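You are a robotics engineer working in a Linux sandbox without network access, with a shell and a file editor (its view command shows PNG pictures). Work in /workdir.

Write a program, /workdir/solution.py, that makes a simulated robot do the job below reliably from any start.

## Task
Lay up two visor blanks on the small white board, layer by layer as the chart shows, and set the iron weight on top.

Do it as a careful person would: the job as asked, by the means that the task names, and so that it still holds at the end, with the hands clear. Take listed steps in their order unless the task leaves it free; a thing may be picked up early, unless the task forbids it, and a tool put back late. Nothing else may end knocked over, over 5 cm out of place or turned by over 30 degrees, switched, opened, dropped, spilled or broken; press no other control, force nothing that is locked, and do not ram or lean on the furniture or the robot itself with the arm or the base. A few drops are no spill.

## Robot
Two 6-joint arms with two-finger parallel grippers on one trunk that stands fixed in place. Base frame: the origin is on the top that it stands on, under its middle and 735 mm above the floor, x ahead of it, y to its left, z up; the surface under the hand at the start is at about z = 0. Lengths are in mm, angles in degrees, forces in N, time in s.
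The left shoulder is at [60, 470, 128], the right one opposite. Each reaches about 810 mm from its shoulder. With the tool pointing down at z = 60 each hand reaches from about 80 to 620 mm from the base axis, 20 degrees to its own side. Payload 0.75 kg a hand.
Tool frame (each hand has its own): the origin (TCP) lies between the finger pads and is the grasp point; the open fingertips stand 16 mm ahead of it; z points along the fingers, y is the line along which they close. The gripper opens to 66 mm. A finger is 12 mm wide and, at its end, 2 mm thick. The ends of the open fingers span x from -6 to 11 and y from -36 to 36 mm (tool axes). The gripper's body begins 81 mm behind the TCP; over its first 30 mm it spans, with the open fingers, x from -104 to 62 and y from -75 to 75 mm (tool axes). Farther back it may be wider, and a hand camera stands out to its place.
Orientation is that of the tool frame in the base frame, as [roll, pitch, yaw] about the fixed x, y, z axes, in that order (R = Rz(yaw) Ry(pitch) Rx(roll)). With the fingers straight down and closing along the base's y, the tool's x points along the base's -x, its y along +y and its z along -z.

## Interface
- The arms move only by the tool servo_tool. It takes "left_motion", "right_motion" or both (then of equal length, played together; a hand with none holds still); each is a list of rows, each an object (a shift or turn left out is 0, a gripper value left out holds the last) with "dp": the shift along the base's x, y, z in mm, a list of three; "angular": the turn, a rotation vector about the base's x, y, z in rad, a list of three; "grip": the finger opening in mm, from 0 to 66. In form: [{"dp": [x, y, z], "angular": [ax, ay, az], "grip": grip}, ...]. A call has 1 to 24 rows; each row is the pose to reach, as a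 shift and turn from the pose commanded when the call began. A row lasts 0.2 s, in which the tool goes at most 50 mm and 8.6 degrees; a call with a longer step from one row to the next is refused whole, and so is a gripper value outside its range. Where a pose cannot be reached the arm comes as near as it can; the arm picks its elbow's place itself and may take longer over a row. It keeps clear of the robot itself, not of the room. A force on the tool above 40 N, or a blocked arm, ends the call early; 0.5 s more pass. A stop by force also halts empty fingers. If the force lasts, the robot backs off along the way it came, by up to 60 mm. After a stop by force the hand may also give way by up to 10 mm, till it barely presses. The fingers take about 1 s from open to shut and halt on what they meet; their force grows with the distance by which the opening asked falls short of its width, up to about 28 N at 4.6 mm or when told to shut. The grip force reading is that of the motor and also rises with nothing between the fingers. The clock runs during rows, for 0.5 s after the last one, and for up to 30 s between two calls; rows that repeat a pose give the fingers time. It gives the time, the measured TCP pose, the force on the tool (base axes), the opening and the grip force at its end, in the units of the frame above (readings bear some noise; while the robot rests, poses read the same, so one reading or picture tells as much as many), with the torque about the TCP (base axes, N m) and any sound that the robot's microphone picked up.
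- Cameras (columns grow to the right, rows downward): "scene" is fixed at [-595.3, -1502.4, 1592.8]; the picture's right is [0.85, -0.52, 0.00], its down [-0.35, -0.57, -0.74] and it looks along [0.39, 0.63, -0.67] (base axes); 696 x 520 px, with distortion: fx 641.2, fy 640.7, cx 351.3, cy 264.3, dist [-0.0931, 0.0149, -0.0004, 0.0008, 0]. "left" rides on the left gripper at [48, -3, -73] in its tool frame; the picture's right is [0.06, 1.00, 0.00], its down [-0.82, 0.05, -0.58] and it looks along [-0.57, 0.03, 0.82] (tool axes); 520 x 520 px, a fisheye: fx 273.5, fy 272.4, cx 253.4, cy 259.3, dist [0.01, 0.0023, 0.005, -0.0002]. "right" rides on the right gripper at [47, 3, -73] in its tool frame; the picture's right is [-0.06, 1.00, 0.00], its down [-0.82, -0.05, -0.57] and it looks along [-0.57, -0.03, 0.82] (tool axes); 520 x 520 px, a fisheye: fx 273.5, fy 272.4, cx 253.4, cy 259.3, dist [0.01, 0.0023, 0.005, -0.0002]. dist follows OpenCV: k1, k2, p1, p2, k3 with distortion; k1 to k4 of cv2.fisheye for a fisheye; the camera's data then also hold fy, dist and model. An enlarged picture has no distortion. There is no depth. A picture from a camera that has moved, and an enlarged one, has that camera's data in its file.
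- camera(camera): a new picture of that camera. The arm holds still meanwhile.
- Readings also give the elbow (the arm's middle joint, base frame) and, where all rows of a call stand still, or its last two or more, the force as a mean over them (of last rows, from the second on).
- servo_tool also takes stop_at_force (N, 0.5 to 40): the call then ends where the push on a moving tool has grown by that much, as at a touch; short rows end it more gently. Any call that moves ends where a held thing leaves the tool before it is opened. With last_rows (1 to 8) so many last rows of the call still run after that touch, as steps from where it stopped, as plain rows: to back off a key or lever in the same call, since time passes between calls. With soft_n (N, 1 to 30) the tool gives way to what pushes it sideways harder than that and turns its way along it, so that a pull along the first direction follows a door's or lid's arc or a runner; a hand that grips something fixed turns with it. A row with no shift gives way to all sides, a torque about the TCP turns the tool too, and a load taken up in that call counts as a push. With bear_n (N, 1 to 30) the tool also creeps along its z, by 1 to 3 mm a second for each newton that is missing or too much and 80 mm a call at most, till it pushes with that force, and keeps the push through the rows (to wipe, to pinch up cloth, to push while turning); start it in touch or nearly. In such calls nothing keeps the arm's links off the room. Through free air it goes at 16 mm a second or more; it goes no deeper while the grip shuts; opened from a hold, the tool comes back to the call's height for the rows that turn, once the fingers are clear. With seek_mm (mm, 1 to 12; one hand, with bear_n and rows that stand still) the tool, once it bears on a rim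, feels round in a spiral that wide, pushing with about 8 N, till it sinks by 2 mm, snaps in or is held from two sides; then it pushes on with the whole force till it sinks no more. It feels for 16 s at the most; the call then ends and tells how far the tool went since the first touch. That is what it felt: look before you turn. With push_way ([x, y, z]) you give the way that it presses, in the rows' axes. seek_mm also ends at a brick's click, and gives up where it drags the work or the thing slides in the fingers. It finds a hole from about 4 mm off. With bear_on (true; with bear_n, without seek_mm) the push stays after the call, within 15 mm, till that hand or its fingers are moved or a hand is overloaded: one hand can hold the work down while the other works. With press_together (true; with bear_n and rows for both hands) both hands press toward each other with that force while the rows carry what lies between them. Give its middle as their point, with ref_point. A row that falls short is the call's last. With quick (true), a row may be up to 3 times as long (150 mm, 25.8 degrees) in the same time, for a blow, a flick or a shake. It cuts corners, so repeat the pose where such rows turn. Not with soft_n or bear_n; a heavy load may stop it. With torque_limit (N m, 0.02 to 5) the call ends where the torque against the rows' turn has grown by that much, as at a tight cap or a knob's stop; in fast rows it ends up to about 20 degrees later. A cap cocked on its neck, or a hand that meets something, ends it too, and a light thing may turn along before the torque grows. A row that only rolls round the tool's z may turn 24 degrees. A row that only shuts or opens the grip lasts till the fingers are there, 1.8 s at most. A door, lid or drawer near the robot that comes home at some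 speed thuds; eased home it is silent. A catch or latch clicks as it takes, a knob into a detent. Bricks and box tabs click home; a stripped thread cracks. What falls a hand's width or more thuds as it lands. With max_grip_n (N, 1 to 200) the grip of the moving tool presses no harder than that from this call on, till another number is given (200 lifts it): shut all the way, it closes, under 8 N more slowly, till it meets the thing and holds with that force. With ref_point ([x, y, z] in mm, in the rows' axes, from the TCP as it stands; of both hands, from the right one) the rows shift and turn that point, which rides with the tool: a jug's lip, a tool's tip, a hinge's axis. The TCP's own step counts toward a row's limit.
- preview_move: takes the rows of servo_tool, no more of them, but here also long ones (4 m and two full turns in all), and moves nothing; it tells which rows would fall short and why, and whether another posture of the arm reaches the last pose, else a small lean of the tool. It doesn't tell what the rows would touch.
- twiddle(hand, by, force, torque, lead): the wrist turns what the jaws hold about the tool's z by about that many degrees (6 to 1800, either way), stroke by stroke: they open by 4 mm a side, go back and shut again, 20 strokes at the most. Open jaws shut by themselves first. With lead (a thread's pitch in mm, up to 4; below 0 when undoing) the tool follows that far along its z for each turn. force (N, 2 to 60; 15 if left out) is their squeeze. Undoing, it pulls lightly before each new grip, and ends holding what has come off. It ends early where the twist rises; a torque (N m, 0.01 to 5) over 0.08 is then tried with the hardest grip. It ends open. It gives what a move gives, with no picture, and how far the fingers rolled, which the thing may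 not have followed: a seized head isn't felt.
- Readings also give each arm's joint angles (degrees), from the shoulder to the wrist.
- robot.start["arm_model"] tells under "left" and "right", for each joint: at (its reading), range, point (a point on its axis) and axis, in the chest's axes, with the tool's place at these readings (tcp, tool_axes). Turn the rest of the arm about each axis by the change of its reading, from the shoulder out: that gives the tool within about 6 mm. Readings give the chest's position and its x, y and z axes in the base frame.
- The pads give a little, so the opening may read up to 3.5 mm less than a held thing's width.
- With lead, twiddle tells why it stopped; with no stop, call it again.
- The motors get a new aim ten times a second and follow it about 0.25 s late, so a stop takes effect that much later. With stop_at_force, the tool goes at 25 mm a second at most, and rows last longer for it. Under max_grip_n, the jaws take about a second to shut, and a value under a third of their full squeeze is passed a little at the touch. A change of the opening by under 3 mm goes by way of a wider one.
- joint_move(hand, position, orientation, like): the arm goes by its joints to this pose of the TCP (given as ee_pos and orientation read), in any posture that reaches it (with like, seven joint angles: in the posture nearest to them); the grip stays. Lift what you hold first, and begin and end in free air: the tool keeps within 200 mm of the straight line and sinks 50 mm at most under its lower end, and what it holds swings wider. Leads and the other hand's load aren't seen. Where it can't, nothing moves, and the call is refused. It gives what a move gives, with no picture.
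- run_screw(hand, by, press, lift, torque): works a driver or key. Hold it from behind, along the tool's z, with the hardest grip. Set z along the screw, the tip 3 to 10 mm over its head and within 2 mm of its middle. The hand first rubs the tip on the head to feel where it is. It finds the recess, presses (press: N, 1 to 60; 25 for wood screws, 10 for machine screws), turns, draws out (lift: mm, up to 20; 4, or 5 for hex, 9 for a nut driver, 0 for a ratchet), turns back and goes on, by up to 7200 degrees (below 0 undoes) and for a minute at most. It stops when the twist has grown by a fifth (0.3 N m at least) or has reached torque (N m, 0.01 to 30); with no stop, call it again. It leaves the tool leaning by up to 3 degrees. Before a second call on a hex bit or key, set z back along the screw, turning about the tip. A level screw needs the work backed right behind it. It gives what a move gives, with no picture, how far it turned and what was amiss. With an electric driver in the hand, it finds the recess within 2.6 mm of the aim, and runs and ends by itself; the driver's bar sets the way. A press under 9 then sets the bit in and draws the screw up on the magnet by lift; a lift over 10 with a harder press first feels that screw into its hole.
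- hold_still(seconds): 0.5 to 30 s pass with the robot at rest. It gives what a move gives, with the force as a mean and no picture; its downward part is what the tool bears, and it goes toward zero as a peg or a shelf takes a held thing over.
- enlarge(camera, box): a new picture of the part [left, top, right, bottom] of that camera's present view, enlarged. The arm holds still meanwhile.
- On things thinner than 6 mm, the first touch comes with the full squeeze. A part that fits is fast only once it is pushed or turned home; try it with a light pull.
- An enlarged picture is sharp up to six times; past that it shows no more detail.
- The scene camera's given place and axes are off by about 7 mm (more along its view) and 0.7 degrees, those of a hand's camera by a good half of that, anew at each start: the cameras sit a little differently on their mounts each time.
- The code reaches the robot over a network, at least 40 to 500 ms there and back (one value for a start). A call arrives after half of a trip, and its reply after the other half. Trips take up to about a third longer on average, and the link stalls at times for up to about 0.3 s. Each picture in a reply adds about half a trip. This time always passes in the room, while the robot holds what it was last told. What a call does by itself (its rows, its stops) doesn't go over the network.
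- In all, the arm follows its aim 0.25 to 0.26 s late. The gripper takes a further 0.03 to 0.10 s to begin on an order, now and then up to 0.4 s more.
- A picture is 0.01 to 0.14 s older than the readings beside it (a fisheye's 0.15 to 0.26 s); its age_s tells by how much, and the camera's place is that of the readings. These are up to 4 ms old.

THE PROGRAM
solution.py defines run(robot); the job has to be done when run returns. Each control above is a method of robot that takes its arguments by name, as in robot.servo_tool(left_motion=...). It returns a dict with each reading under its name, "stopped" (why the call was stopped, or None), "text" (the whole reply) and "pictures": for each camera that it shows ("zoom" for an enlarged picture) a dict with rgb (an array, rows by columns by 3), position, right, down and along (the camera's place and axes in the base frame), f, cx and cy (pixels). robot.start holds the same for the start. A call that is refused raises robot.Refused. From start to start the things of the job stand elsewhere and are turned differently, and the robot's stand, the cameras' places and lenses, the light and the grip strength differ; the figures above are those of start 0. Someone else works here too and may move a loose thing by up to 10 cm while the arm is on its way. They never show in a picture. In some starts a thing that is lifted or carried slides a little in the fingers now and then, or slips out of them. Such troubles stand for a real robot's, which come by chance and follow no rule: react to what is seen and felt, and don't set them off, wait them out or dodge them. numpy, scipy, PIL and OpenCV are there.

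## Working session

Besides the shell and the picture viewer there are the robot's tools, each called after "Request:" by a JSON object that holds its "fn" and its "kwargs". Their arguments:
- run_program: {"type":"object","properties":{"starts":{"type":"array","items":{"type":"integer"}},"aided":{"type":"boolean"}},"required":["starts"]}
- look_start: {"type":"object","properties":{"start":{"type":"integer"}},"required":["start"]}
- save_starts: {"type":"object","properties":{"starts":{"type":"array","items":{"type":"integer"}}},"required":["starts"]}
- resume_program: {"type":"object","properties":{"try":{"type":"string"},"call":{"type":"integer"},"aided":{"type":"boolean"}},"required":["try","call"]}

Start 0 reads:
t: 0.0
left_ee_pos: [327.4, 136.2, 268.4]
left_orientation: [179.4, -0.4, 180.0]
left_wrist_force: [-0.3, 0.5, 1.2]
left_moment: [0.0, 0.0, 0.0]
left_grip_width: 65.9
left_grip_force: 0.0
left_joint angles: [51.3, 15.6, 0.0, 61.5, -0.1, 103.6, 51.3]
left_elbow: [146.0, 362.0, 400.9]
right_ee_pos: [376.6, -182.6, 214.7]
right_orientation: [-179.6, -0.3, -180.0]
right_wrist_force: [-0.3, -0.2, 0.4]
right_moment: [-0.01, 0.04, 0.0]
right_grip_width: 65.9
right_grip_force: 0.0
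right_joint angles: [42.3, 13.9, 0.0, 74.3, -0.1, 92.4, 42.2]
right_elbow: [156.0, -383.0, 405.0]
chest position: [0.0, -0.2, 127.9]
chest axes: [[1.0, 0.0, 0.0], [0.0, 1.0, 0.0], [0.0, 0.0, 1.0]]
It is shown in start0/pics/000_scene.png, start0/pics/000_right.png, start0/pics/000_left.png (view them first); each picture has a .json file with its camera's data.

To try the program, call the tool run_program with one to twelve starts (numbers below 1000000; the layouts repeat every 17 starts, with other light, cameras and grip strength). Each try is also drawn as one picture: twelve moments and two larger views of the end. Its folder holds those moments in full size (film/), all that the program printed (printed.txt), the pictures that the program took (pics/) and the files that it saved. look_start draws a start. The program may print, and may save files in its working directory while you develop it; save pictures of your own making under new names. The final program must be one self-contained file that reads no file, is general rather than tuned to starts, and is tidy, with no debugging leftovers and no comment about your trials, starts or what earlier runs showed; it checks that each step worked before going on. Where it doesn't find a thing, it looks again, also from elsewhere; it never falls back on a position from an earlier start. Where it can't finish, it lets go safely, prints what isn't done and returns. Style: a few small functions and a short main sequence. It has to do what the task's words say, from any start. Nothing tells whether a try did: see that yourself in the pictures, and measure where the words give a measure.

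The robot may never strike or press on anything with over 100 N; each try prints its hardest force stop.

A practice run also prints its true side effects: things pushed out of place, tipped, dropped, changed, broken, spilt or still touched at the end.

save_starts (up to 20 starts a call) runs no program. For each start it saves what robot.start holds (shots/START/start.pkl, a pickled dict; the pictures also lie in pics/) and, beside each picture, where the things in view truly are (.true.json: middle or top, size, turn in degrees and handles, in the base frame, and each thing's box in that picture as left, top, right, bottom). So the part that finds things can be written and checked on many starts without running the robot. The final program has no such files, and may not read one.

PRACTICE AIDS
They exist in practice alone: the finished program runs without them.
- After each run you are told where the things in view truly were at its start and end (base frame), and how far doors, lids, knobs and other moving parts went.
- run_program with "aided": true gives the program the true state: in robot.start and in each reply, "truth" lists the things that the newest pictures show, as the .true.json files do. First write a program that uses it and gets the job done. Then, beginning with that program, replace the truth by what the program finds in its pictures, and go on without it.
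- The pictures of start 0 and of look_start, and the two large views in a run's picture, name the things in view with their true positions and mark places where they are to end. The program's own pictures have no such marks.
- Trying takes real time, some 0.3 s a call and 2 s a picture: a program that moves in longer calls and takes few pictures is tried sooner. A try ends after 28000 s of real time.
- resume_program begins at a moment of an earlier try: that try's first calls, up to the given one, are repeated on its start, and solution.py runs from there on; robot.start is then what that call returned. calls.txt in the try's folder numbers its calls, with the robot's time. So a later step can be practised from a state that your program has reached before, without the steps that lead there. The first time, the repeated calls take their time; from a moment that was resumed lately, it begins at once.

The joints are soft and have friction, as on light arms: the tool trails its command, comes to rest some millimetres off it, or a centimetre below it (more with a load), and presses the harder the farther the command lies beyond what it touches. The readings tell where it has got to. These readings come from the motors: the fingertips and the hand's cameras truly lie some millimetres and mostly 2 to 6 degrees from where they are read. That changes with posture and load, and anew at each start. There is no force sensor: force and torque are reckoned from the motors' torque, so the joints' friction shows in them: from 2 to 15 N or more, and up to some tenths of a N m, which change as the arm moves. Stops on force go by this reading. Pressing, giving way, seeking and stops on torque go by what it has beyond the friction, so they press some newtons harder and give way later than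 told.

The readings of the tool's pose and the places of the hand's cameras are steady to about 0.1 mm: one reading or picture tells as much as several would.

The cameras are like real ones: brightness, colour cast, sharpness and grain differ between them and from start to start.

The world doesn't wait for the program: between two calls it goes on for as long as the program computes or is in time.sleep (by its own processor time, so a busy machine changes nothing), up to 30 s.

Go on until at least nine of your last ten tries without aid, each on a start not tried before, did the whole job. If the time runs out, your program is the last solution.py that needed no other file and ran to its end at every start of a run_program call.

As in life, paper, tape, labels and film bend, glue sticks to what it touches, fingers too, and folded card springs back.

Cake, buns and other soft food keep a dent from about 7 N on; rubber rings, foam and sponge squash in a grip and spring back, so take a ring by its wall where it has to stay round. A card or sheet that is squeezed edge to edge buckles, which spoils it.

```bash
cd /workdir; ls -laR . | head -50; for f in start0/pics/*.json; do echo $f; cat $f; echo; done
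```

```text
.:
total 16
drwxr-xr-x  4 agent agent 4096 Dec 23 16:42 .
drwxr-xr-x 22 root  root  4096 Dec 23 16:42 ..
drwxr-xr-x  2 agent agent 4096 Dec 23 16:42 pics
drwxr-xr-x  3 agent agent 4096 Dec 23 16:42 start0

./pics:
total 8
drwxr-xr-x 2 agent agent 4096 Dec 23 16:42 .
drwxr-xr-x 4 agent agent 4096 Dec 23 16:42 ..

./start0:
total 12
drwxr-xr-x 3 agent agent 4096 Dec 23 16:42 .
drwxr-xr-x 4 agent agent 4096 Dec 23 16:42 ..
drwxr-xr-x 2 agent agent 4096 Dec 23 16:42 pics

./start0/pics:
total 1292
drwxr-xr-x 2 agent agent   4096 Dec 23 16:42 .
drwxr-xr-x 3 agent agent   4096 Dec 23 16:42 ..
-rw-r--r-- 1 agent agent    268 Jan  1  1970 000_left.json
-rw-r--r-- 1 agent agent 416337 Jan  1  1970 000_left.png
-rw-r--r-- 1 agent agent    271 Jan  1  1970 000_right.json
-rw-r--r-- 1 agent agent 362015 Jan  1  1970 000_right.png
-rw-r--r-- 1 agent agent    276 Jan  1  1970 000_scene.json
-rw-r--r-- 1 agent agent 516147 Jan  1  1970 000_scene.png
start0/pics/000_left.json
{"position": [279.1, 133.4, 340.9], "right": [-0.0602, 0.9982, 0.0087], "down": [0.8203, 0.0445, 0.5701], "along": [0.5687, 0.0415, -0.8215], "f": 273.5, "cx": 253.4, "cy": 259.3, "fy": 272.4, "dist": [0.01, 0.0023, 0.005, -0.0002], "model": "fisheye", "age_s": 0.218}
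start0/pics/000_right.json
{"position": [329.2, -179.6, 287.3], "right": [0.0592, 0.9982, -0.0102], "down": [0.8202, -0.0428, 0.5704], "along": [0.5689, -0.0421, -0.8212], "f": 273.5, "cx": 253.4, "cy": 259.3, "fy": 272.4, "dist": [0.01, 0.0023, 0.005, -0.0002], "model": "fisheye", "age_s": 0.161}
start0/pics/000_scene.json
{"position": [-595.3, -1502.4, 1592.8], "right": [0.8517, -0.524, 0.0], "down": [-0.3499, -0.5687, -0.7444], "along": [0.3901, 0.634, -0.6678], "f": 641.2, "cx": 351.3, "cy": 264.3, "fy": 640.7, "dist": [-0.0931, 0.0149, -0.0004, 0.0008, 0], "model": "radial", "age_s": 0.106}
```

View /workdir/start0/pics/000_scene.png

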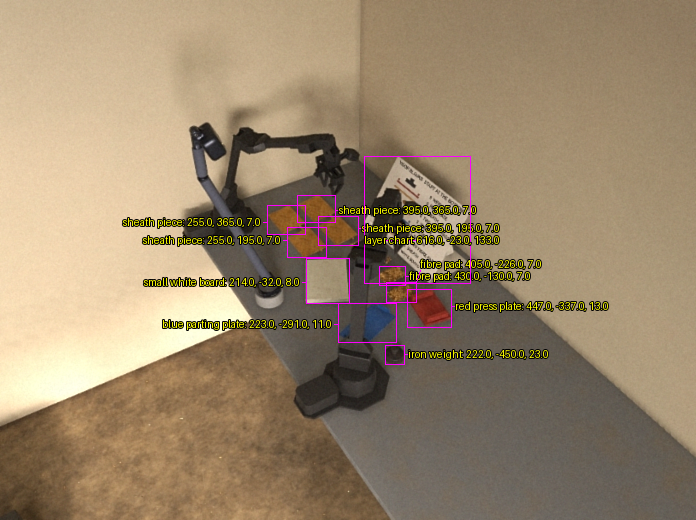

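View /workdir/start0/pics/000_right.png

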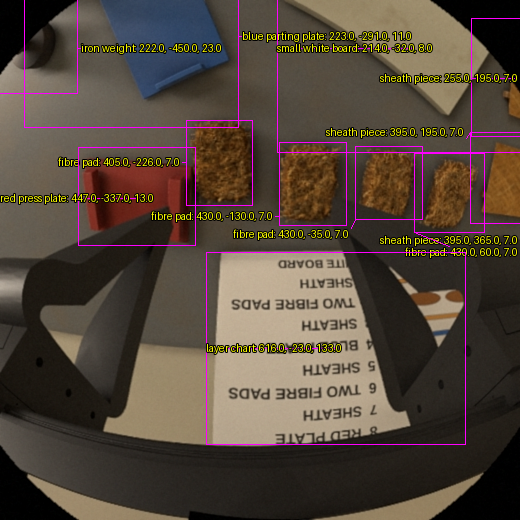

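View /workdir/start0/pics/000_left.png

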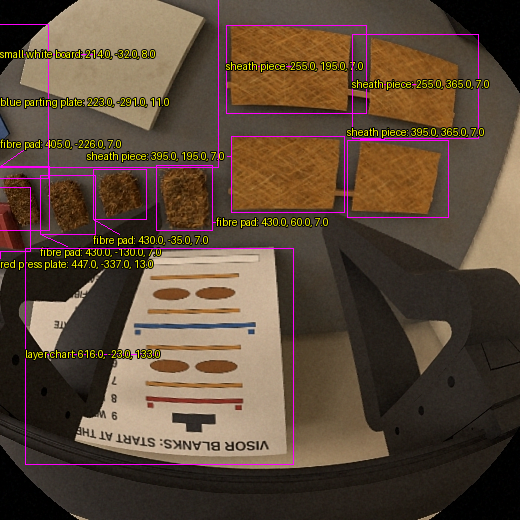

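Request:
{"fn": "save_starts", "kwargs": {"starts": [0,1,2,3,4,5,6,7,8,9,10,11,12,13,14,15,16]}}

```text
shots/0: start.pkl, pics/000_scene.true.json, pics/000_right.true.json, pics/000_left.true.json
shots/1: start.pkl, pics/000_scene.true.json, pics/000_right.true.json, pics/000_left.true.json
shots/2: start.pkl, pics/000_scene.true.json, pics/000_right.true.json, pics/000_left.true.json
shots/3: start.pkl, pics/000_scene.true.json, pics/000_right.true.json, pics/000_left.true.json
shots/4: start.pkl, pics/000_scene.true.json, pics/000_right.true.json, pics/000_left.true.json
shots/5: start.pkl, pics/000_scene.true.json, pics/000_right.true.json, pics/000_left.true.json
shots/6: start.pkl, pics/000_scene.true.json, pics/000_right.true.json, pics/000_left.true.json
shots/7: start.pkl, pics/000_scene.true.json, pics/000_right.true.json, pics/000_left.true.json
shots/8: start.pkl, pics/000_scene.true.json, pics/000_right.true.json, pics/000_left.true.json
shots/9: start.pkl, pics/000_scene.true.json, pics/000_right.true.json, pics/000_left.true.json
shots/10: start.pkl, pics/000_scene.true.json, pics/000_right.true.json, pics/000_left.true.json
shots/11: start.pkl, pics/000_scene.true.json, pics/000_right.true.json, pics/000_left.true.json
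shots/12: start.pkl, pics/000_scene.true.json, pics/000_right.true.json, pics/000_left.true.json
shots/13: start.pkl, pics/000_scene.true.json, pics/000_right.true.json, pics/000_left.true.json
shots/14: start.pkl, pics/000_scene.true.json, pics/000_right.true.json, pics/000_left.true.json
shots/15: start.pkl, pics/000_scene.true.json, pics/000_right.true.json, pics/000_left.true.json
shots/16: start.pkl, pics/000_scene.true.json, pics/000_right.true.json, pics/000_left.true.json
```

```bash
cd /workdir; nproc; free -g; python3 -c "import numpy, scipy, cv2, PIL; print(numpy.__version__, scipy.__version__, cv2.__version__, PIL.__version__)"; python3 --version; pip list 2>/dev/null | head -50
```

```text
2
               total        used        free      shared  buff/cache   available
Mem:               3           0           3           0           0           3
Swap:              0           0           0
2.3.5 1.16.1 4.12.0 12.3.0
Python 3.13.15
```

```bash
cd /workdir; ls shots/0 shots/0/pics; cat shots/0/pics/000_scene.true.json; echo; python3 -c "
import pickle
s=pickle.load(open('shots/0/start.pkl','rb'))
for k,v in s.items():
    if k=='pictures':
        for c,p in v.items(): print(c,{a:(b if a!='rgb' else b.shape) for a,b in p.items()})
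    else: print(k,':',v)
"
```

```text
shots/0:
pics
start.pkl

shots/0/pics:
000_left.json
000_left.png
000_left.true.json
000_right.json
000_right.png
000_right.true.json
000_scene.json
000_scene.png
000_scene.true.json
{"time_s": 0.0, "things": [{"name": "sheath piece", "centre": [255.0, 195.0, 7.0], "corners": [[207.0, 266.0, 1.0], [206.0, 124.0, 1.0], [305.0, 126.0, 12.0], [305.0, 265.0, 12.0]], "top_z": 12.0, "own_corners": [[305.0, 126.0, 12.0], [305.0, 265.0, 12.0], [207.0, 266.0, 1.0], [206.0, 124.0, 1.0]], "lies_open": 1.0, "box": [287, 227, 326, 257]}, {"name": "sheath piece", "centre": [255.0, 365.0, 7.0], "corners": [[205.0, 435.0, 1.0], [204.0, 294.0, 1.0], [305.0, 295.0, 12.0], [304.0, 435.0, 12.0]], "top_z": 12.0, "own_corners": [[305.0, 295.0, 12.0], [304.0, 435.0, 12.0], [205.0, 435.0, 1.0], [204.0, 294.0, 1.0]], "lies_open": 1.0, "box": [267, 205, 305, 234]}, {"name": "sheath piece", "centre": [395.0, 195.0, 7.0], "corners": [[346.0, 264.0, 1.0], [346.0, 125.0, 1.0], [445.0, 124.0, 12.0], [443.0, 264.0, 12.0]], "top_z": 12.0, "own_corners": [[445.0, 124.0, 12.0], [443.0, 264.0, 12.0], [346.0, 264.0, 1.0], [346.0, 125.0, 1.0]], "lies_open": 1.0, "box": [318, 216, 358, 245]}, {"name": "sheath piece", "centre": [395.0, 365.0, 7.0], "corners": [[344.0, 436.0, 1.0], [344.0, 295.0, 1.0], [445.0, 295.0, 12.0], [444.0, 434.0, 12.0]], "top_z": 12.0, "own_corners": [[445.0, 295.0, 12.0], [444.0, 434.0, 12.0], [344.0, 436.0, 1.0], [344.0, 295.0, 1.0]], "lies_open": 1.0, "box": [297, 195, 335, 222]}, {"name": "fibre pad", "centre": [430.0, 60.0, 7.0], "corners": [[391.0, 81.0, 3.0], [391.0, 39.0, 3.0], [469.0, 39.0, 3.0], [469.0, 81.0, 3.0]], "top_z": 16.0}, {"name": "fibre pad", "centre": [430.0, -35.0, 7.0], "corners": [[392.0, -14.0, 3.0], [391.0, -56.0, 3.0],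 [469.0, -56.0, 3.0], [469.0, -14.0, 3.0]], "top_z": 15.0}, {"name": "fibre pad", "centre": [430.0, -130.0, 7.0], "corners": [[392.0, -109.0, 3.0], [392.0, -151.0, 3.0], [469.0, -151.0, 3.0], [469.0, -109.0, 3.0]], "top_z": 15.0, "box": [379, 266, 405, 285]}, {"name": "fibre pad", "centre": [405.0, -226.0, 7.0], "corners": [[367.0, -204.0, 3.0], [367.0, -246.0, 3.0], [444.0, -246.0, 3.0], [444.0, -204.0, 3.0]], "top_z": 15.0, "box": [386, 282, 416, 302]}, {"name": "blue parting plate", "centre": [223.0, -291.0, 11.0], "size": [186.0, 100.0, 22.0], "yaw": 19.0, "tilt": 0, "foot_top_z": [0.0, 22.0], "box": [338, 303, 396, 342]}, {"name": "red press plate", "centre": [447.0, -337.0, 13.0], "size": [140.0, 100.0, 25.0], "yaw": 80.0, "tilt": 0, "foot_top_z": [0.0, 25.0], "box": [407, 289, 451, 327]}, {"name": "iron weight", "centre": [222.0, -450.0, 23.0], "size": [62.0, 62.0, 46.0], "yaw": -136.0, "tilt": 0, "foot_top_z": [0.0, 46.0], "box": [385, 345, 404, 364]}, {"name": "small white board", "centre": [214.0, -32.0, 8.0], "size": [210.0, 150.0, 16.0], "yaw": -119.0, "tilt": 0, "foot_top_z": [0.0, 16.0], "box": [306, 258, 349, 303]}, {"name": "layer chart", "centre": [616.0, -23.0, 133.0], "size": [420.0, 193.0, 265.0], "yaw": -89.0, "tilt": 0, "foot_top_z": [0.0, 265.0], "box": [364, 156, 470, 283]}]}
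stopped : None
text : t: 0.0
left_ee_pos: [327.4, 136.2, 268.4]
left_orientation: [179.4, -0.4, 180.0]
left_wrist_force: [-0.3, 0.5, 1.2]
left_moment: [0.0, 0.0, 0.0]
left_grip_width: 65.9
left_grip_force: 0.0
left_joint angles: [51.3, 15.6, 0.0, 61.5, -0.1, 103.6, 51.3]
left_elbow: [146.0, 362.0, 400.9]
right_ee_pos: [376.6, -182.6, 214.7]
right_orientation: [-179.6, -0.3, -180.0]
right_wrist_force: [-0.3, -0.2, 0.4]
right_moment: [-0.01, 0.04, 0.0]
right_grip_width: 65.9
right_grip_force: 0.0
right_joint angles: [42.3, 13.9, 0.0, 74.3, -0.1, 92.4, 42.2]
right_elbow: [156.0, -383.0, 405.0]
chest position: [0.0, -0.2, 127.9]
chest axes: [[1.0, 0.0, 0.0], [0.0, 1.0, 0.0], [0.0, 0.0, 1.0]]
t : 0.0
left_ee_pos : [327.4, 136.2, 268.4]
left_orientation : [179.4, -0.4, 180.0]
left_wrist_force : [-0.3, 0.5, 1.2]
left_moment : [0.0, 0.0, 0.0]
left_grip_width : 65.9
left_grip_force : 0.0
left_joint angles : [51.3, 15.6, 0.0, 61.5, -0.1, 103.6, 51.3]
left_elbow : [146.0, 362.0, 400.9]
right_ee_pos : [376.6, -182.6, 214.7]
right_orientation : [-179.6, -0.3, -180.0]
right_wrist_force : [-0.3, -0.2, 0.4]
right_moment : [-0.01, 0.04, 0.0]
right_grip_width : 65.9
right_grip_force : 0.0
right_joint angles : [42.3, 13.9, 0.0, 74.3, -0.1, 92.4, 42.2]
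right_elbow : [156.0, -383.0, 405.0]
chest position : [0.0, -0.2, 127.9]
chest axes : [[1.0, 0.0, 0.0], [0.0, 1.0, 0.0], [0.0, 0.0, 1.0]]
scene {'position': array([ -595.3, -1502.4,  1592.8]), 'right': array([ 0.8517, -0.524 ,  0.    ]), 'down': array([-0.3499, -0.5687, -0.7444]), 'along': array([ 0.3901,  0.634 , -0.6678]), 'f': 641.2, 'cx': 351.3, 'cy': 264.3, 'fy': 640.7, 'dist': array([-0.0931,  0.0149, -0.0004,  0.0008,  0.    ]), 'model': 'radial', 'age_s': 0.106, 'rgb': (520, 696, 3)}
right {'position': array([ 329.2, -179.6,  287.3]), 'right': array([ 0.0592,  0.9982, -0.0102]), 'down': array([ 0.8202, -0.0428,  0.5704]), 'along': array([ 0.5689, -0.0421, -0.8212]), 'f': 273.5, 'cx': 253.4, 'cy': 259.3, 'fy': 272.4, 'dist': array([ 0.01  ,  0.0023,  0.005 , -0.0002]), 'model': 'fisheye', 'age_s': 0.161, 'rgb': (520, 520, 3)}
left {'position': array([279.1, 133.4, 340.9]), 'right': array([-0.0602,  0.9982,  0.0087]), 'down': array([0.8203, 0.0445, 0.5701]), 'along': array([ 0.5687,  0.0415, -0.8215]), 'f': 273.5, 'cx': 253.4, 'cy': 259.3, 'fy': 272.4, 'dist': array([ 0.01  ,  0.0023,  0.005 , -0.0002]), 'model': 'fisheye', 'age_s': 0.218, 'rgb': (520, 520, 3)}
arm_model : {'left': {'at': [51.34, 15.56, 0.0, 61.53, -0.06, 103.63, 51.25], 'range': [[-175.0, 175.0], [-104.0, 70.0], [0.0, 0.0], [2.0, 178.0], [-175.0, 175.0], [-105.0, 126.0], [-175.0, 175.0]], 'point': [[60.0, 470.0, -48.0], [60.0, 470.0, 0.0], [60.0, 470.0, 0.0], [146.1, 362.4, 273.1], [267.9, 210.2, 317.8], [328.8, 134.1, 340.1], [328.0, 135.1, 235.4]], 'axis': [[0.0, 0.0, -1.0], [0.7808, 0.6247, 0.0], [0.0, 0.0, 0.0], [0.7808, 0.6247, 0.0], [-0.6089, 0.7611, -0.2235], [0.7807, 0.6249, 0.001], [0.0071, -0.0103, 0.9999]], 'slides': [False, False, False, False, False, False, False], 'tcp': [327.4, 136.1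, 140.4], 'tool_axes': [[-1.0, 0.0004, 0.0063], [0.0005, 0.9999, 0.0103], [-0.0063, 0.0103, -0.9999]]}, 'right': {'at': [42.28, 13.9, 0.0, 74.3, -0.07, 92.38, 42.23], 'range': [[-175.0, 175.0], [-104.0, 70.0], [0.0, 0.0], [2.0, 178.0], [-175.0, 175.0], [-105.0, 126.0], [-175.0, 175.0]], 'point': [[60.0, -470.0, -48.0], [60.0, -470.0, 0.0], [60.0, -470.0, 0.0], [156.1, -382.6, 276.9], [304.0, -248.1, 283.2], [377.9, -180.9, 286.4], [377.2, -181.7, 181.6]], 'axis': [[0.0, 0.0, 1.0], [-0.6727, 0.7399, 0.0], [0.0, 0.0, 0.0], [-0.6727, 0.7399, 0.0], [0.7395, 0.6724, 0.0314], [-0.6727, 0.7399, -0.0012], [-0.0067, -0.0077, -0.9999]], 'slides': [False, False, False, False, False, False, False], 'tcp': [376.7, -182.4, 86.6], 'tool_axes': [[-1.0, -0.0001, 0.0059], [-0.0001, 1.0, -0.0077], [-0.0059, -0.0077, -1.0]]}}
```

```bash
cd /workdir; python3 -c "
import pickle,json
for s in range(17):
    st=pickle.load(open(f'shots/{s}/start.pkl','rb'))
    print('== start',s, st['left_ee_pos'],st['left_orientation'], st['right_ee_pos'],st['right_orientation'], st['chest position'], st['pictures']['scene']['position'], st['arm_model']['left']['point'][0], st['arm_model']['right']['point'][0])
    t=json.load(open(f'shots/{s}/pics/000_scene.true.json'))
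    for th in t['things']:
        import numpy as np
        if 'corners' in th:
            c=np.array(th['corners']); d=c[1]-c[0]; e=c[2]-c[1]
            print('  ',th['name'],th['centre'],'e1 %.0f@%.0f e2 %.0f'%(np.hypot(*d[:2]),np.degrees(np.arctan2(d[1],d[0])),np.hypot(*e[:2])), c[:,2], th['top_z'])
        else: print('  ',th['name'],th['centre'],th['size'],th['yaw'])
"
```

```text
== start 0 [327.4, 136.2, 268.4] [179.4, -0.4, 180.0] [376.6, -182.6, 214.7] [-179.6, -0.3, -180.0] [0.0, -0.2, 127.9] [ -595.3 -1502.4  1592.8] [60.0, 470.0, -48.0] [60.0, -470.0, -48.0]
   sheath piece [255.0, 195.0, 7.0] e1 142@-90 e2 99 [ 1.  1. 12. 12.] 12.0
   sheath piece [255.0, 365.0, 7.0] e1 141@-90 e2 101 [ 1.  1. 12. 12.] 12.0
   sheath piece [395.0, 195.0, 7.0] e1 139@-90 e2 99 [ 1.  1. 12. 12.] 12.0
   sheath piece [395.0, 365.0, 7.0] e1 141@-90 e2 101 [ 1.  1. 12. 12.] 12.0
   fibre pad [430.0, 60.0, 7.0] e1 42@-90 e2 78 [3. 3. 3. 3.] 16.0
   fibre pad [430.0, -35.0, 7.0] e1 42@-91 e2 78 [3. 3. 3. 3.] 15.0
   fibre pad [430.0, -130.0, 7.0] e1 42@-90 e2 77 [3. 3. 3. 3.] 15.0
   fibre pad [405.0, -226.0, 7.0] e1 42@-90 e2 77 [3. 3. 3. 3.] 15.0
   blue parting plate [223.0, -291.0, 11.0] [186.0, 100.0, 22.0] 19.0
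   red press plate [447.0, -337.0, 13.0] [140.0, 100.0, 25.0] 80.0
   iron weight [222.0, -450.0, 23.0] [62.0, 62.0, 46.0] -136.0
   small white board [214.0, -32.0, 8.0] [210.0, 150.0, 16.0] -119.0
   layer chart [616.0, -23.0, 133.0] [420.0, 193.0, 265.0] -89.0
== start 1 [285.1, 210.1, 293.4] [179.6, -0.4, 180.0] [332.4, -122.5, 212.3] [-179.4, -0.4, -179.9] [-0.1, 0.0, 127.9] [  39.2  156.7 1126.1] [60.0, 470.0, -48.0] [60.0, -470.0, -48.0]
   sheath piece [255.0, 245.0, 7.0] e1 142@-90 e2 99 [ 1.  1. 12. 12.] 12.0
   sheath piece [255.0, 415.0, 7.0] e1 141@-90 e2 101 [ 1.  1. 12. 12.] 12.0
   sheath piece [395.0, 245.0, 7.0] e1 139@-90 e2 99 [ 1.  1. 12. 12.] 12.0
   sheath piece [395.0, 415.0, 7.0] e1 141@-90 e2 101 [ 1.  1. 12. 12.] 12.0
   fibre pad [430.0, 110.0, 7.0] e1 42@-90 e2 78 [3. 3. 3. 3.] 16.0
   fibre pad [430.0, 15.0, 7.0] e1 42@-91 e2 78 [3. 3. 3. 3.] 15.0
   fibre pad [430.0, -80.0, 7.0] e1 42@-90 e2 77 [3. 3. 3. 3.] 15.0
   fibre pad [405.0, -176.0, 7.0] e1 42@-90 e2 77 [3. 3. 3. 3.] 15.0
   blue parting plate [262.0, -197.0, 11.0] [186.0, 100.0, 22.0] 61.0
   red press plate [531.0, -367.0, 13.0] [140.0, 100.0, 25.0] 26.0
   iron weight [216.0, -367.0, 23.0] [62.0, 62.0, 46.0] -131.0
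   small white board [241.0, 46.0, 8.0] [210.0, 150.0, 16.0] -90.0
   layer chart [600.0, 9.0, 133.0] [420.0, 193.0, 265.0] -86.0
== start 2 [302.9, 184.2, 266.6] [179.5, -0.4, -180.0] [283.3, -61.4, 252.1] [-179.4, -0.2, 180.0] [0.1, 0.0, 128.0] [ -112.6 -1182.9   569.9] [60.0, 470.0, -48.0] [60.0, -470.0, -48.0]
   sheath piece [255.0, 245.0, 7.0] e1 142@-90 e2 99 [ 1.  1. 12. 12.] 12.0
   sheath piece [255.0, 415.0, 7.0] e1 141@-90 e2 101 [ 1.  1. 12. 12.] 12.0
   sheath piece [395.0, 245.0, 7.0] e1 139@-90 e2 99 [ 1.  1. 12. 12.] 12.0
   sheath piece [395.0, 415.0, 7.0] e1 141@-90 e2 101 [ 1.  1. 12. 12.] 12.0
   fibre pad [430.0, 110.0, 7.0] e1 42@-90 e2 78 [3. 3. 3. 3.] 16.0
   fibre pad [430.0, 15.0, 7.0] e1 42@-91 e2 78 [3. 3. 3. 3.] 15.0
   fibre pad [430.0, -80.0, 7.0] e1 42@-90 e2 77 [3. 3. 3. 3.] 15.0
   fibre pad [405.0, -176.0, 7.0] e1 42@-90 e2 77 [3. 3. 3. 3.] 15.0
   blue parting plate [119.0, -181.0, 11.0] [186.0, 100.0, 22.0] 138.0
   red press plate [425.0, -345.0, 13.0] [140.0, 100.0, 25.0] 92.0
   iron weight [213.0, -343.0, 23.0] [62.0, 62.0, 46.0] -71.0
   small white board [275.0, 40.0, 8.0] [210.0, 150.0, 16.0] -90.0
   layer chart [581.0, 53.0, 133.0] [420.0, 193.0, 265.0] -89.0
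== start 3 [331.0, 127.5, 213.3] [179.3, -0.5, 180.0] [326.5, -136.9, 214.0] [-179.4, -0.5, -179.9] [-0.1, 0.1, 128.0] [ -772.4 -1149.   1049.6] [60.0, 470.0, -48.0] [60.0, -470.0, -48.0]
   sheath piece [255.0, 195.0, 7.0] e1 142@-90 e2 99 [ 1.  1. 12. 12.] 12.0
   sheath piece [255.0, 365.0, 7.0] e1 141@-90 e2 101 [ 1.  1. 12. 12.] 12.0
   sheath piece [395.0, 195.0, 7.0] e1 139@-90 e2 99 [ 1.  1. 12. 12.] 12.0
   sheath piece [395.0, 365.0, 7.0] e1 141@-90 e2 101 [ 1.  1. 12. 12.] 12.0
   fibre pad [430.0, 60.0, 7.0] e1 42@-90 e2 78 [3. 3. 3. 3.] 16.0
   fibre pad [430.0, -35.0, 7.0] e1 42@-91 e2 78 [3. 3. 3. 3.] 15.0
   fibre pad [430.0, -130.0, 7.0] e1 42@-90 e2 77 [3. 3. 3. 3.] 15.0
   fibre pad [405.0, -226.0, 7.0] e1 42@-90 e2 77 [3. 3. 3. 3.] 15.0
   blue parting plate [130.0, -252.0, 11.0] [186.0, 100.0, 22.0] -55.0
   red press plate [463.0, -356.0, 13.0] [140.0, 100.0, 25.0] -18.0
   iron weight [259.0, -508.0, 23.0] [62.0, 62.0, 46.0] -70.0
   small white board [193.0, -16.0, 8.0] [210.0, 150.0, 16.0] -161.0
   layer chart [621.0, -24.0, 133.0] [420.0, 193.0, 265.0] -88.0
== start 4 [387.7, 426.2, 294.3] [179.8, -0.5, 180.0] [290.1, -13.2, 212.1] [-179.3, -0.3, -179.9] [-0.0, -0.0, 128.1] [ -34.5  178.8 1102.5] [60.0, 470.0, -48.0] [60.0, -470.0, -48.0]
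   sheath piece [255.0, 345.0, 7.0] e1 142@-90 e2 99 [ 1.  1. 12. 12.] 12.0
   sheath piece [255.0, 515.0, 7.0] e1 141@-90 e2 101 [ 1.  1. 12. 12.] 12.0
   sheath piece [395.0, 345.0, 7.0] e1 139@-90 e2 99 [ 1.  1. 12. 12.] 12.0
   sheath piece [395.0, 515.0, 7.0] e1 141@-90 e2 101 [ 1.  1. 12. 12.] 12.0
   fibre pad [430.0, 210.0, 7.0] e1 42@-90 e2 78 [3. 3. 3. 3.] 16.0
   fibre pad [430.0, 115.0, 7.0] e1 42@-91 e2 78 [3. 3. 3. 3.] 15.0
   fibre pad [430.0, 20.0, 7.0] e1 42@-90 e2 77 [3. 3. 3. 3.] 15.0
   fibre pad [405.0, -76.0, 7.0] e1 42@-90 e2 77 [3. 3. 3. 3.] 15.0
   blue parting plate [207.0, -114.0, 11.0] [186.0, 100.0, 22.0] 127.0
   red press plate [375.0, -328.0, 13.0] [140.0, 100.0, 25.0] -9.0
   iron weight [136.0, -344.0, 23.0] [62.0, 62.0, 46.0] 1.0
   small white board [246.0, 180.0, 8.0] [210.0, 150.0, 16.0] 178.0
   layer chart [600.0, 141.0, 133.0] [420.0, 193.0, 265.0] -96.0
== start 5 [315.4, 161.6, 265.0] [179.4, -0.5, 179.9] [330.7, -125.8, 213.5] [-179.4, -0.6, -179.9] [-0.2, 0.1, 127.8] [   3.4  211.9 1077.9] [60.0, 470.0, -48.0] [60.0, -470.0, -48.0]
   sheath piece [255.0, 245.0, 7.0] e1 142@-90 e2 99 [ 1.  1. 12. 12.] 12.0
   sheath piece [255.0, 415.0, 7.0] e1 141@-90 e2 101 [ 1.  1. 12. 12.] 12.0
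   sheath piece [395.0, 245.0, 7.0] e1 139@-90 e2 99 [ 1.  1. 12. 12.] 12.0
   sheath piece [395.0, 415.0, 7.0] e1 141@-90 e2 101 [ 1.  1. 12. 12.] 12.0
   fibre pad [430.0, 110.0, 7.0] e1 42@-90 e2 78 [3. 3. 3. 3.] 16.0
   fibre pad [430.0, 15.0, 7.0] e1 42@-91 e2 78 [3. 3. 3. 3.] 15.0
   fibre pad [430.0, -80.0, 7.0] e1 42@-90 e2 77 [3. 3. 3. 3.] 15.0
   fibre pad [405.0, -176.0, 7.0] e1 42@-90 e2 77 [3. 3. 3. 3.] 15.0
   blue parting plate [264.0, -187.0, 11.0] [186.0, 100.0, 22.0] -102.0
   red press plate [262.0, -453.0, 13.0] [140.0, 100.0, 25.0] 91.0
   iron weight [142.0, -336.0, 23.0] [62.0, 62.0, 46.0] 93.0
   small white board [227.0, 31.0, 8.0] [210.0, 150.0, 16.0] -164.0
   layer chart [593.0, 53.0, 133.0] [420.0, 193.0, 265.0] -93.0
== start 6 [305.1, 181.0, 289.5] [179.5, -0.4, -180.0] [333.9, -117.3, 213.7] [-179.5, -0.5, -179.9] [0.2, 0.2, 128.0] [-207.   248.5 1428. ] [60.0, 470.0, -48.0] [60.0, -470.0, -48.0]
   sheath piece [255.0, 245.0, 7.0] e1 142@-90 e2 99 [ 1.  1. 12. 12.] 12.0
   sheath piece [255.0, 415.0, 7.0] e1 141@-90 e2 101 [ 1.  1. 12. 12.] 12.0
   sheath piece [395.0, 245.0, 7.0] e1 139@-90 e2 99 [ 1.  1. 12. 12.] 12.0
   sheath piece [395.0, 415.0, 7.0] e1 141@-90 e2 101 [ 1.  1. 12. 12.] 12.0
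   fibre pad [430.0, 110.0, 7.0] e1 42@-90 e2 78 [3. 3. 3. 3.] 16.0
   fibre pad [430.0, 15.0, 7.0] e1 42@-91 e2 78 [3. 3. 3. 3.] 15.0
   fibre pad [430.0, -80.0, 7.0] e1 42@-90 e2 77 [3. 3. 3. 3.] 15.0
   fibre pad [405.0, -176.0, 7.0] e1 42@-90 e2 77 [3. 3. 3. 3.] 15.0
   blue parting plate [85.0, -155.0, 11.0] [186.0, 100.0, 22.0] -6.0
   red press plate [458.0, -373.0, 13.0] [140.0, 100.0, 25.0] -55.0
   iron weight [312.0, -361.0, 23.0] [62.0, 62.0, 46.0] 3.0
   small white board [183.0, 57.0, 8.0] [210.0, 150.0, 16.0] -92.0
   layer chart [584.0, 115.0, 133.0] [420.0, 193.0, 265.0] -91.0
== start 7 [317.7, 158.4, 276.9] [179.6, -0.4, 180.0] [330.4, -128.2, 214.1] [-179.4, -0.4, -180.0] [0.2, 0.1, 128.0] [ -692.2 -1369.4   658.6] [60.0, 470.0, -48.0] [60.0, -470.0, -48.0]
   sheath piece [255.0, 245.0, 7.0] e1 142@-90 e2 99 [ 1.  1. 12. 12.] 12.0
   sheath piece [255.0, 415.0, 7.0] e1 141@-90 e2 101 [ 1.  1. 12. 12.] 12.0
   sheath piece [395.0, 245.0, 7.0] e1 139@-90 e2 99 [ 1.  1. 12. 12.] 12.0
   sheath piece [395.0, 415.0, 7.0] e1 141@-90 e2 101 [ 1.  1. 12. 12.] 12.0
   fibre pad [430.0, 110.0, 7.0] e1 42@-90 e2 78 [3. 3. 3. 3.] 16.0
   fibre pad [430.0, 15.0, 7.0] e1 42@-91 e2 78 [3. 3. 3. 3.] 15.0
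   fibre pad [430.0, -80.0, 7.0] e1 42@-90 e2 77 [3. 3. 3. 3.] 15.0
   fibre pad [405.0, -176.0, 7.0] e1 42@-90 e2 77 [3. 3. 3. 3.] 15.0
   blue parting plate [246.0, -244.0, 11.0] [186.0, 100.0, 22.0] 154.0
   red press plate [526.0, -365.0, 13.0] [140.0, 100.0, 25.0] 55.0
   iron weight [243.0, -403.0, 23.0] [62.0, 62.0, 46.0] 53.0
   small white board [248.0, 35.0, 8.0] [210.0, 150.0, 16.0] 107.0
   layer chart [597.0, 102.0, 133.0] [420.0, 193.0, 265.0] -95.0
== start 8 [318.0, 272.6, 310.0] [179.6, -0.4, 180.0] [349.2, -59.2, 212.8] [-179.4, -0.5, -179.9] [0.1, 0.0, 128.1] [-287.7 -672.7 1174.5] [60.0, 470.0, -48.0] [60.0, -470.0, -48.0]
   sheath piece [255.0, 295.0, 7.0] e1 142@-90 e2 99 [ 1.  1. 12. 12.] 12.0
   sheath piece [255.0, 465.0, 7.0] e1 141@-90 e2 101 [ 1.  1. 12. 12.] 12.0
   sheath piece [395.0, 295.0, 7.0] e1 140@-90 e2 99 [ 1.  1. 12. 12.] 12.0
   sheath piece [394.0, 465.0, 7.0] e1 141@-90 e2 101 [ 1.  1. 12. 12.] 12.0
   fibre pad [430.0, 160.0, 7.0] e1 42@-90 e2 78 [3. 3. 3. 3.] 16.0
   fibre pad [430.0, 65.0, 7.0] e1 42@-90 e2 78 [3. 3. 3. 3.] 15.0
   fibre pad [430.0, -30.0, 7.0] e1 43@-90 e2 77 [3. 3. 3. 3.] 15.0
   fibre pad [405.0, -126.0, 7.0] e1 43@-90 e2 77 [3. 3. 3. 3.] 15.0
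   blue parting plate [148.0, -146.0, 11.0] [186.0, 100.0, 22.0] -72.0
   red press plate [467.0, -332.0, 13.0] [140.0, 100.0, 25.0] -107.0
   iron weight [197.0, -320.0, 23.0] [62.0, 62.0, 46.0] 147.0
   small white board [245.0, 98.0, 8.0] [210.0, 150.0, 16.0] -92.0
   layer chart [592.0, 62.0, 133.0] [420.0, 193.0, 265.0] -92.0
== start 9 [305.1, 180.7, 248.2] [179.6, -0.3, 179.9] [334.6, -114.9, 213.7] [-179.4, -0.5, -179.9] [-0.0, -0.1, 128.0] [-381.7 -826.6 1559.3] [60.0, 470.0, -48.0] [60.0, -470.0, -48.0]
   sheath piece [255.0, 245.0, 7.0] e1 142@-90 e2 99 [ 1.  1. 12. 12.] 12.0
   sheath piece [255.0, 415.0, 7.0] e1 141@-90 e2 101 [ 1.  1. 12. 12.] 12.0
   sheath piece [395.0, 245.0, 7.0] e1 139@-90 e2 99 [ 1.  1. 12. 12.] 12.0
   sheath piece [395.0, 415.0, 7.0] e1 141@-90 e2 101 [ 1.  1. 12. 12.] 12.0
   fibre pad [430.0, 110.0, 7.0] e1 42@-90 e2 78 [3. 3. 3. 3.] 16.0
   fibre pad [430.0, 15.0, 7.0] e1 42@-91 e2 78 [3. 3. 3. 3.] 15.0
   fibre pad [430.0, -80.0, 7.0] e1 42@-90 e2 77 [3. 3. 3. 3.] 15.0
   fibre pad [405.0, -176.0, 7.0] e1 42@-90 e2 77 [3. 3. 3. 3.] 15.0
   blue parting plate [172.0, -261.0, 11.0] [186.0, 100.0, 22.0] -8.0
   red press plate [515.0, -350.0, 13.0] [140.0, 100.0, 25.0] -167.0
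   iron weight [192.0, -381.0, 23.0] [62.0, 62.0, 46.0] -162.0
   small white board [211.0, -22.0, 8.0] [210.0, 150.0, 16.0] 57.0
   layer chart [623.0, -4.0, 133.0] [420.0, 193.0, 265.0] -91.0
== start 10 [371.4, 192.1, 213.7] [179.6, -0.4, 179.9] [273.7, -97.2, 265.3] [-179.4, -0.3, -179.9] [-0.0, 0.1, 128.0] [-192.4  209.1 1387.8] [60.0, 470.0, -48.0] [60.0, -470.0, -48.0]
   sheath piece [255.0, 245.0, 7.0] e1 142@-90 e2 99 [ 1.  1. 12. 12.] 12.0
   sheath piece [255.0, 415.0, 7.0] e1 141@-90 e2 101 [ 1.  1. 12. 12.] 12.0
   sheath piece [395.0, 245.0, 7.0] e1 139@-90 e2 99 [ 1.  1. 12. 12.] 12.0
   sheath piece [395.0, 415.0, 7.0] e1 141@-90 e2 101 [ 1.  1. 12. 12.] 12.0
   fibre pad [430.0, 110.0, 7.0] e1 42@-90 e2 78 [3. 3. 3. 3.] 16.0
   fibre pad [430.0, 15.0, 7.0] e1 42@-91 e2 78 [3. 3. 3. 3.] 15.0
   fibre pad [430.0, -80.0, 7.0] e1 42@-90 e2 77 [3. 3. 3. 3.] 15.0
   fibre pad [405.0, -176.0, 7.0] e1 42@-90 e2 77 [3. 3. 3. 3.] 15.0
   blue parting plate [133.0, -200.0, 11.0] [186.0, 100.0, 22.0] -140.0
   red press plate [388.0, -406.0, 13.0] [140.0, 100.0, 25.0] 83.0
   iron weight [216.0, -357.0, 23.0] [62.0, 62.0, 46.0] 147.0
   small white board [289.0, 52.0, 8.0] [210.0, 150.0, 16.0] -84.0
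   layer chart [601.0, 143.0, 133.0] [420.0, 193.0, 265.0] -93.0
== start 11 [306.0, 178.8, 295.6] [179.5, -0.4, -180.0] [278.3, -82.0, 251.1] [-179.4, -0.2, 180.0] [-0.1, 0.2, 127.9] [ -240.8 -1066.9  1396.2] [60.0, 470.0, -48.0] [60.0, -470.0, -48.0]
   sheath piece [255.0, 245.0, 7.0] e1 142@-90 e2 99 [ 1.  1. 12. 12.] 12.0
   sheath piece [255.0, 415.0, 7.0] e1 141@-90 e2 101 [ 1.  1. 12. 12.] 12.0
   sheath piece [395.0, 245.0, 7.0] e1 140@-90 e2 99 [ 1.  1. 12. 12.] 12.0
   sheath piece [395.0, 415.0, 7.0] e1 141@-90 e2 101 [ 1.  1. 12. 12.] 12.0
   fibre pad [430.0, 110.0, 7.0] e1 42@-90 e2 78 [3. 3. 3. 3.] 16.0
   fibre pad [430.0, 15.0, 7.0] e1 42@-90 e2 78 [3. 3. 3. 3.] 15.0
   fibre pad [430.0, -80.0, 7.0] e1 43@-90 e2 77 [3. 3. 3. 3.] 15.0
   fibre pad [405.0, -176.0, 7.0] e1 43@-90 e2 77 [3. 3. 3. 3.] 15.0
   blue parting plate [194.0, -165.0, 11.0] [186.0, 100.0, 22.0] 2.0
   red press plate [417.0, -319.0, 13.0] [140.0, 100.0, 25.0] 154.0
   iron weight [197.0, -322.0, 23.0] [62.0, 62.0, 46.0] 165.0
   small white board [230.0, 36.0, 8.0] [210.0, 150.0, 16.0] -101.0
   layer chart [617.0, -32.0, 133.0] [420.0, 193.0, 265.0] -90.0
== start 12 [313.5, 165.2, 234.8] [179.5, -0.3, -180.0] [341.3, -94.3, 213.0] [-179.4, -0.5, -179.9] [0.1, 0.2, 127.9] [-284.7 -628.3 1218.1] [60.0, 470.0, -48.0] [60.0, -470.0, -48.0]
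   sheath piece [255.0, 245.0, 7.0] e1 142@-90 e2 99 [ 1.  1. 12. 12.] 12.0
   sheath piece [255.0, 415.0, 7.0] e1 141@-90 e2 101 [ 1.  1. 12. 12.] 12.0
   sheath piece [395.0, 245.0, 7.0] e1 140@-90 e2 99 [ 1.  1. 12. 12.] 12.0
   sheath piece [395.0, 415.0, 7.0] e1 141@-90 e2 101 [ 1.  1. 12. 12.] 12.0
   fibre pad [430.0, 110.0, 7.0] e1 42@-90 e2 78 [3. 3. 3. 3.] 16.0
   fibre pad [430.0, 15.0, 7.0] e1 42@-90 e2 78 [3. 3. 3. 3.] 15.0
   fibre pad [430.0, -80.0, 7.0] e1 43@-90 e2 77 [3. 3. 3. 3.] 15.0
   fibre pad [405.0, -176.0, 7.0] e1 43@-90 e2 77 [3. 3. 3. 3.] 15.0
   blue parting plate [94.0, -231.0, 11.0] [186.0, 100.0, 22.0] -49.0
   red press plate [515.0, -351.0, 13.0] [140.0, 100.0, 25.0] -143.0
   iron weight [315.0, -352.0, 23.0] [62.0, 62.0, 46.0] 164.0
   small white board [251.0, 58.0, 8.0] [210.0, 150.0, 16.0] -88.0
   layer chart [624.0, 59.0, 133.0] [420.0, 193.0, 265.0] -89.0
== start 13 [331.5, 124.5, 213.2] [179.3, -0.5, -180.0] [337.7, -106.3, 213.7] [-179.4, -0.5, -179.9] [0.1, 0.1, 128.0] [ -250.2 -1627.6   607.9] [60.0, 470.0, -48.0] [60.0, -470.0, -48.0]
   sheath piece [255.0, 195.0, 7.0] e1 142@-90 e2 99 [ 1.  1. 12. 12.] 12.0
   sheath piece [255.0, 365.0, 7.0] e1 141@-90 e2 101 [ 1.  1. 12. 12.] 12.0
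   sheath piece [395.0, 195.0, 7.0] e1 139@-90 e2 99 [ 1.  1. 12. 12.] 12.0
   sheath piece [395.0, 365.0, 7.0] e1 141@-90 e2 101 [ 1.  1. 12. 12.] 12.0
   fibre pad [430.0, 60.0, 7.0] e1 42@-90 e2 78 [3. 3. 3. 3.] 16.0
   fibre pad [430.0, -35.0, 7.0] e1 42@-91 e2 78 [3. 3. 3. 3.] 15.0
   fibre pad [430.0, -130.0, 7.0] e1 42@-90 e2 77 [3. 3. 3. 3.] 15.0
   fibre pad [405.0, -226.0, 7.0] e1 42@-90 e2 77 [3. 3. 3. 3.] 15.0
   blue parting plate [237.0, -253.0, 11.0] [186.0, 100.0, 22.0] 180.0
   red press plate [550.0, -339.0, 13.0] [140.0, 100.0, 25.0] -166.0
   iron weight [255.0, -486.0, 23.0] [62.0, 62.0, 46.0] 113.0
   small white board [188.0, -51.0, 8.0] [210.0, 150.0, 16.0] 62.0
   layer chart [580.0, -36.0, 133.0] [420.0, 193.0, 265.0] -90.0
== start 14 [346.7, 234.5, 214.4] [179.5, -0.5, -180.0] [342.9, -88.6, 213.5] [-179.4, -0.4, -179.9] [0.2, 0.1, 128.1] [-43.7 496.8 942. ] [60.0, 470.0, -48.0] [60.0, -470.0, -48.0]
   sheath piece [255.0, 245.0, 7.0] e1 142@-90 e2 99 [ 1.  1. 12. 12.] 12.0
   sheath piece [255.0, 415.0, 7.0] e1 141@-90 e2 101 [ 1.  1. 12. 12.] 12.0
   sheath piece [395.0, 245.0, 7.0] e1 140@-90 e2 99 [ 1.  1. 12. 12.] 12.0
   sheath piece [395.0, 415.0, 7.0] e1 141@-90 e2 101 [ 1.  1. 12. 12.] 12.0
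   fibre pad [430.0, 110.0, 7.0] e1 42@-90 e2 78 [3. 3. 3. 3.] 16.0
   fibre pad [430.0, 15.0, 7.0] e1 42@-90 e2 78 [3. 3. 3. 3.] 15.0
   fibre pad [430.0, -80.0, 7.0] e1 43@-90 e2 77 [3. 3. 3. 3.] 15.0
   fibre pad [405.0, -176.0, 7.0] e1 43@-90 e2 77 [3. 3. 3. 3.] 15.0
   blue parting plate [171.0, -157.0, 11.0] [186.0, 100.0, 22.0] 169.0
   red press plate [385.0, -406.0, 13.0] [140.0, 100.0, 25.0] 5.0
   iron weight [196.0, -343.0, 23.0] [62.0, 62.0, 46.0] 25.0
   small white board [242.0, 53.0, 8.0] [210.0, 150.0, 16.0] -81.0
   layer chart [604.0, 105.0, 133.0] [420.0, 193.0, 265.0] -96.0
== start 15 [320.1, 152.5, 287.3] [179.5, -0.4, 180.0] [337.7, -104.8, 214.0] [-179.5, -0.4, -180.0] [-0.2, 0.0, 128.1] [ -28.7  174.5 1114.6] [60.0, 470.0, -48.0] [60.0, -470.0, -48.0]
   sheath piece [255.0, 245.0, 7.0] e1 142@-90 e2 99 [ 1.  1. 12. 12.] 12.0
   sheath piece [255.0, 415.0, 7.0] e1 141@-90 e2 101 [ 1.  1. 12. 12.] 12.0
   sheath piece [395.0, 245.0, 7.0] e1 140@-90 e2 99 [ 1.  1. 12. 12.] 12.0
   sheath piece [395.0, 415.0, 7.0] e1 141@-90 e2 101 [ 1.  1. 12. 12.] 12.0
   fibre pad [430.0, 110.0, 7.0] e1 42@-90 e2 78 [3. 3. 3. 3.] 16.0
   fibre pad [430.0, 15.0, 7.0] e1 42@-90 e2 78 [3. 3. 3. 3.] 15.0
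   fibre pad [430.0, -80.0, 7.0] e1 43@-90 e2 77 [3. 3. 3. 3.] 15.0
   fibre pad [405.0, -176.0, 7.0] e1 43@-90 e2 77 [3. 3. 3. 3.] 15.0
   blue parting plate [122.0, -201.0, 11.0] [186.0, 100.0, 22.0] 16.0
   red press plate [429.0, -417.0, 13.0] [140.0, 100.0, 25.0] -68.0
   iron weight [153.0, -339.0, 23.0] [62.0, 62.0, 46.0] 7.0
   small white board [198.0, 12.0, 8.0] [210.0, 150.0, 16.0] 28.0
   layer chart [603.0, 85.0, 133.0] [420.0, 193.0, 265.0] -82.0
== start 16 [355.5, 220.5, 213.4] [179.4, -0.5, 179.8] [284.7, -56.0, 266.3] [-179.3, -0.4, -180.0] [0.1, 0.1, 128.0] [  63.1  200.8 1065.1] [60.0, 470.0, -48.0] [60.0, -470.0, -48.0]
   sheath piece [255.0, 245.0, 7.0] e1 142@-90 e2 99 [ 1.  1. 12. 12.] 12.0
   sheath piece [255.0, 415.0, 7.0] e1 141@-90 e2 101 [ 1.  1. 12. 12.] 12.0
   sheath piece [395.0, 245.0, 7.0] e1 139@-90 e2 99 [ 1.  1. 12. 12.] 12.0
   sheath piece [395.0, 415.0, 7.0] e1 141@-90 e2 101 [ 1.  1. 12. 12.] 12.0
   fibre pad [430.0, 110.0, 7.0] e1 42@-90 e2 78 [3. 3. 3. 3.] 16.0
   fibre pad [430.0, 15.0, 7.0] e1 42@-91 e2 78 [3. 3. 3. 3.] 15.0
   fibre pad [430.0, -80.0, 7.0] e1 42@-90 e2 77 [3. 3. 3. 3.] 15.0
   fibre pad [405.0, -176.0, 7.0] e1 42@-90 e2 77 [3. 3. 3. 3.] 15.0
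   blue parting plate [72.0, -215.0, 11.0] [186.0, 100.0, 22.0] -87.0
   red press plate [393.0, -277.0, 13.0] [140.0, 100.0, 25.0] -16.0
   iron weight [212.0, -431.0, 23.0] [62.0, 62.0, 46.0] -19.0
   small white board [283.0, 34.0, 8.0] [210.0, 150.0, 16.0] -84.0
   layer chart [611.0, 118.0, 133.0] [420.0, 193.0, 265.0] -92.0
```

```bash
cd /workdir; mkdir -p view; python3 -c "
import cv2,numpy as np
for cam in ['scene','left','right']:
    ims=[cv2.imread(f'shots/{s}/pics/000_{cam}.png') for s in range(12)]
    ims=[cv2.resize(i,(520,520 if cam!='scene' else 390),interpolation=cv2.INTER_AREA) for i in ims]
    cv2.imwrite(f'view/m_{cam}.png',np.vstack([np.hstack(ims[r*4:r*4+4]) for r in range(3)]))
"
```

```text
(no output)
```

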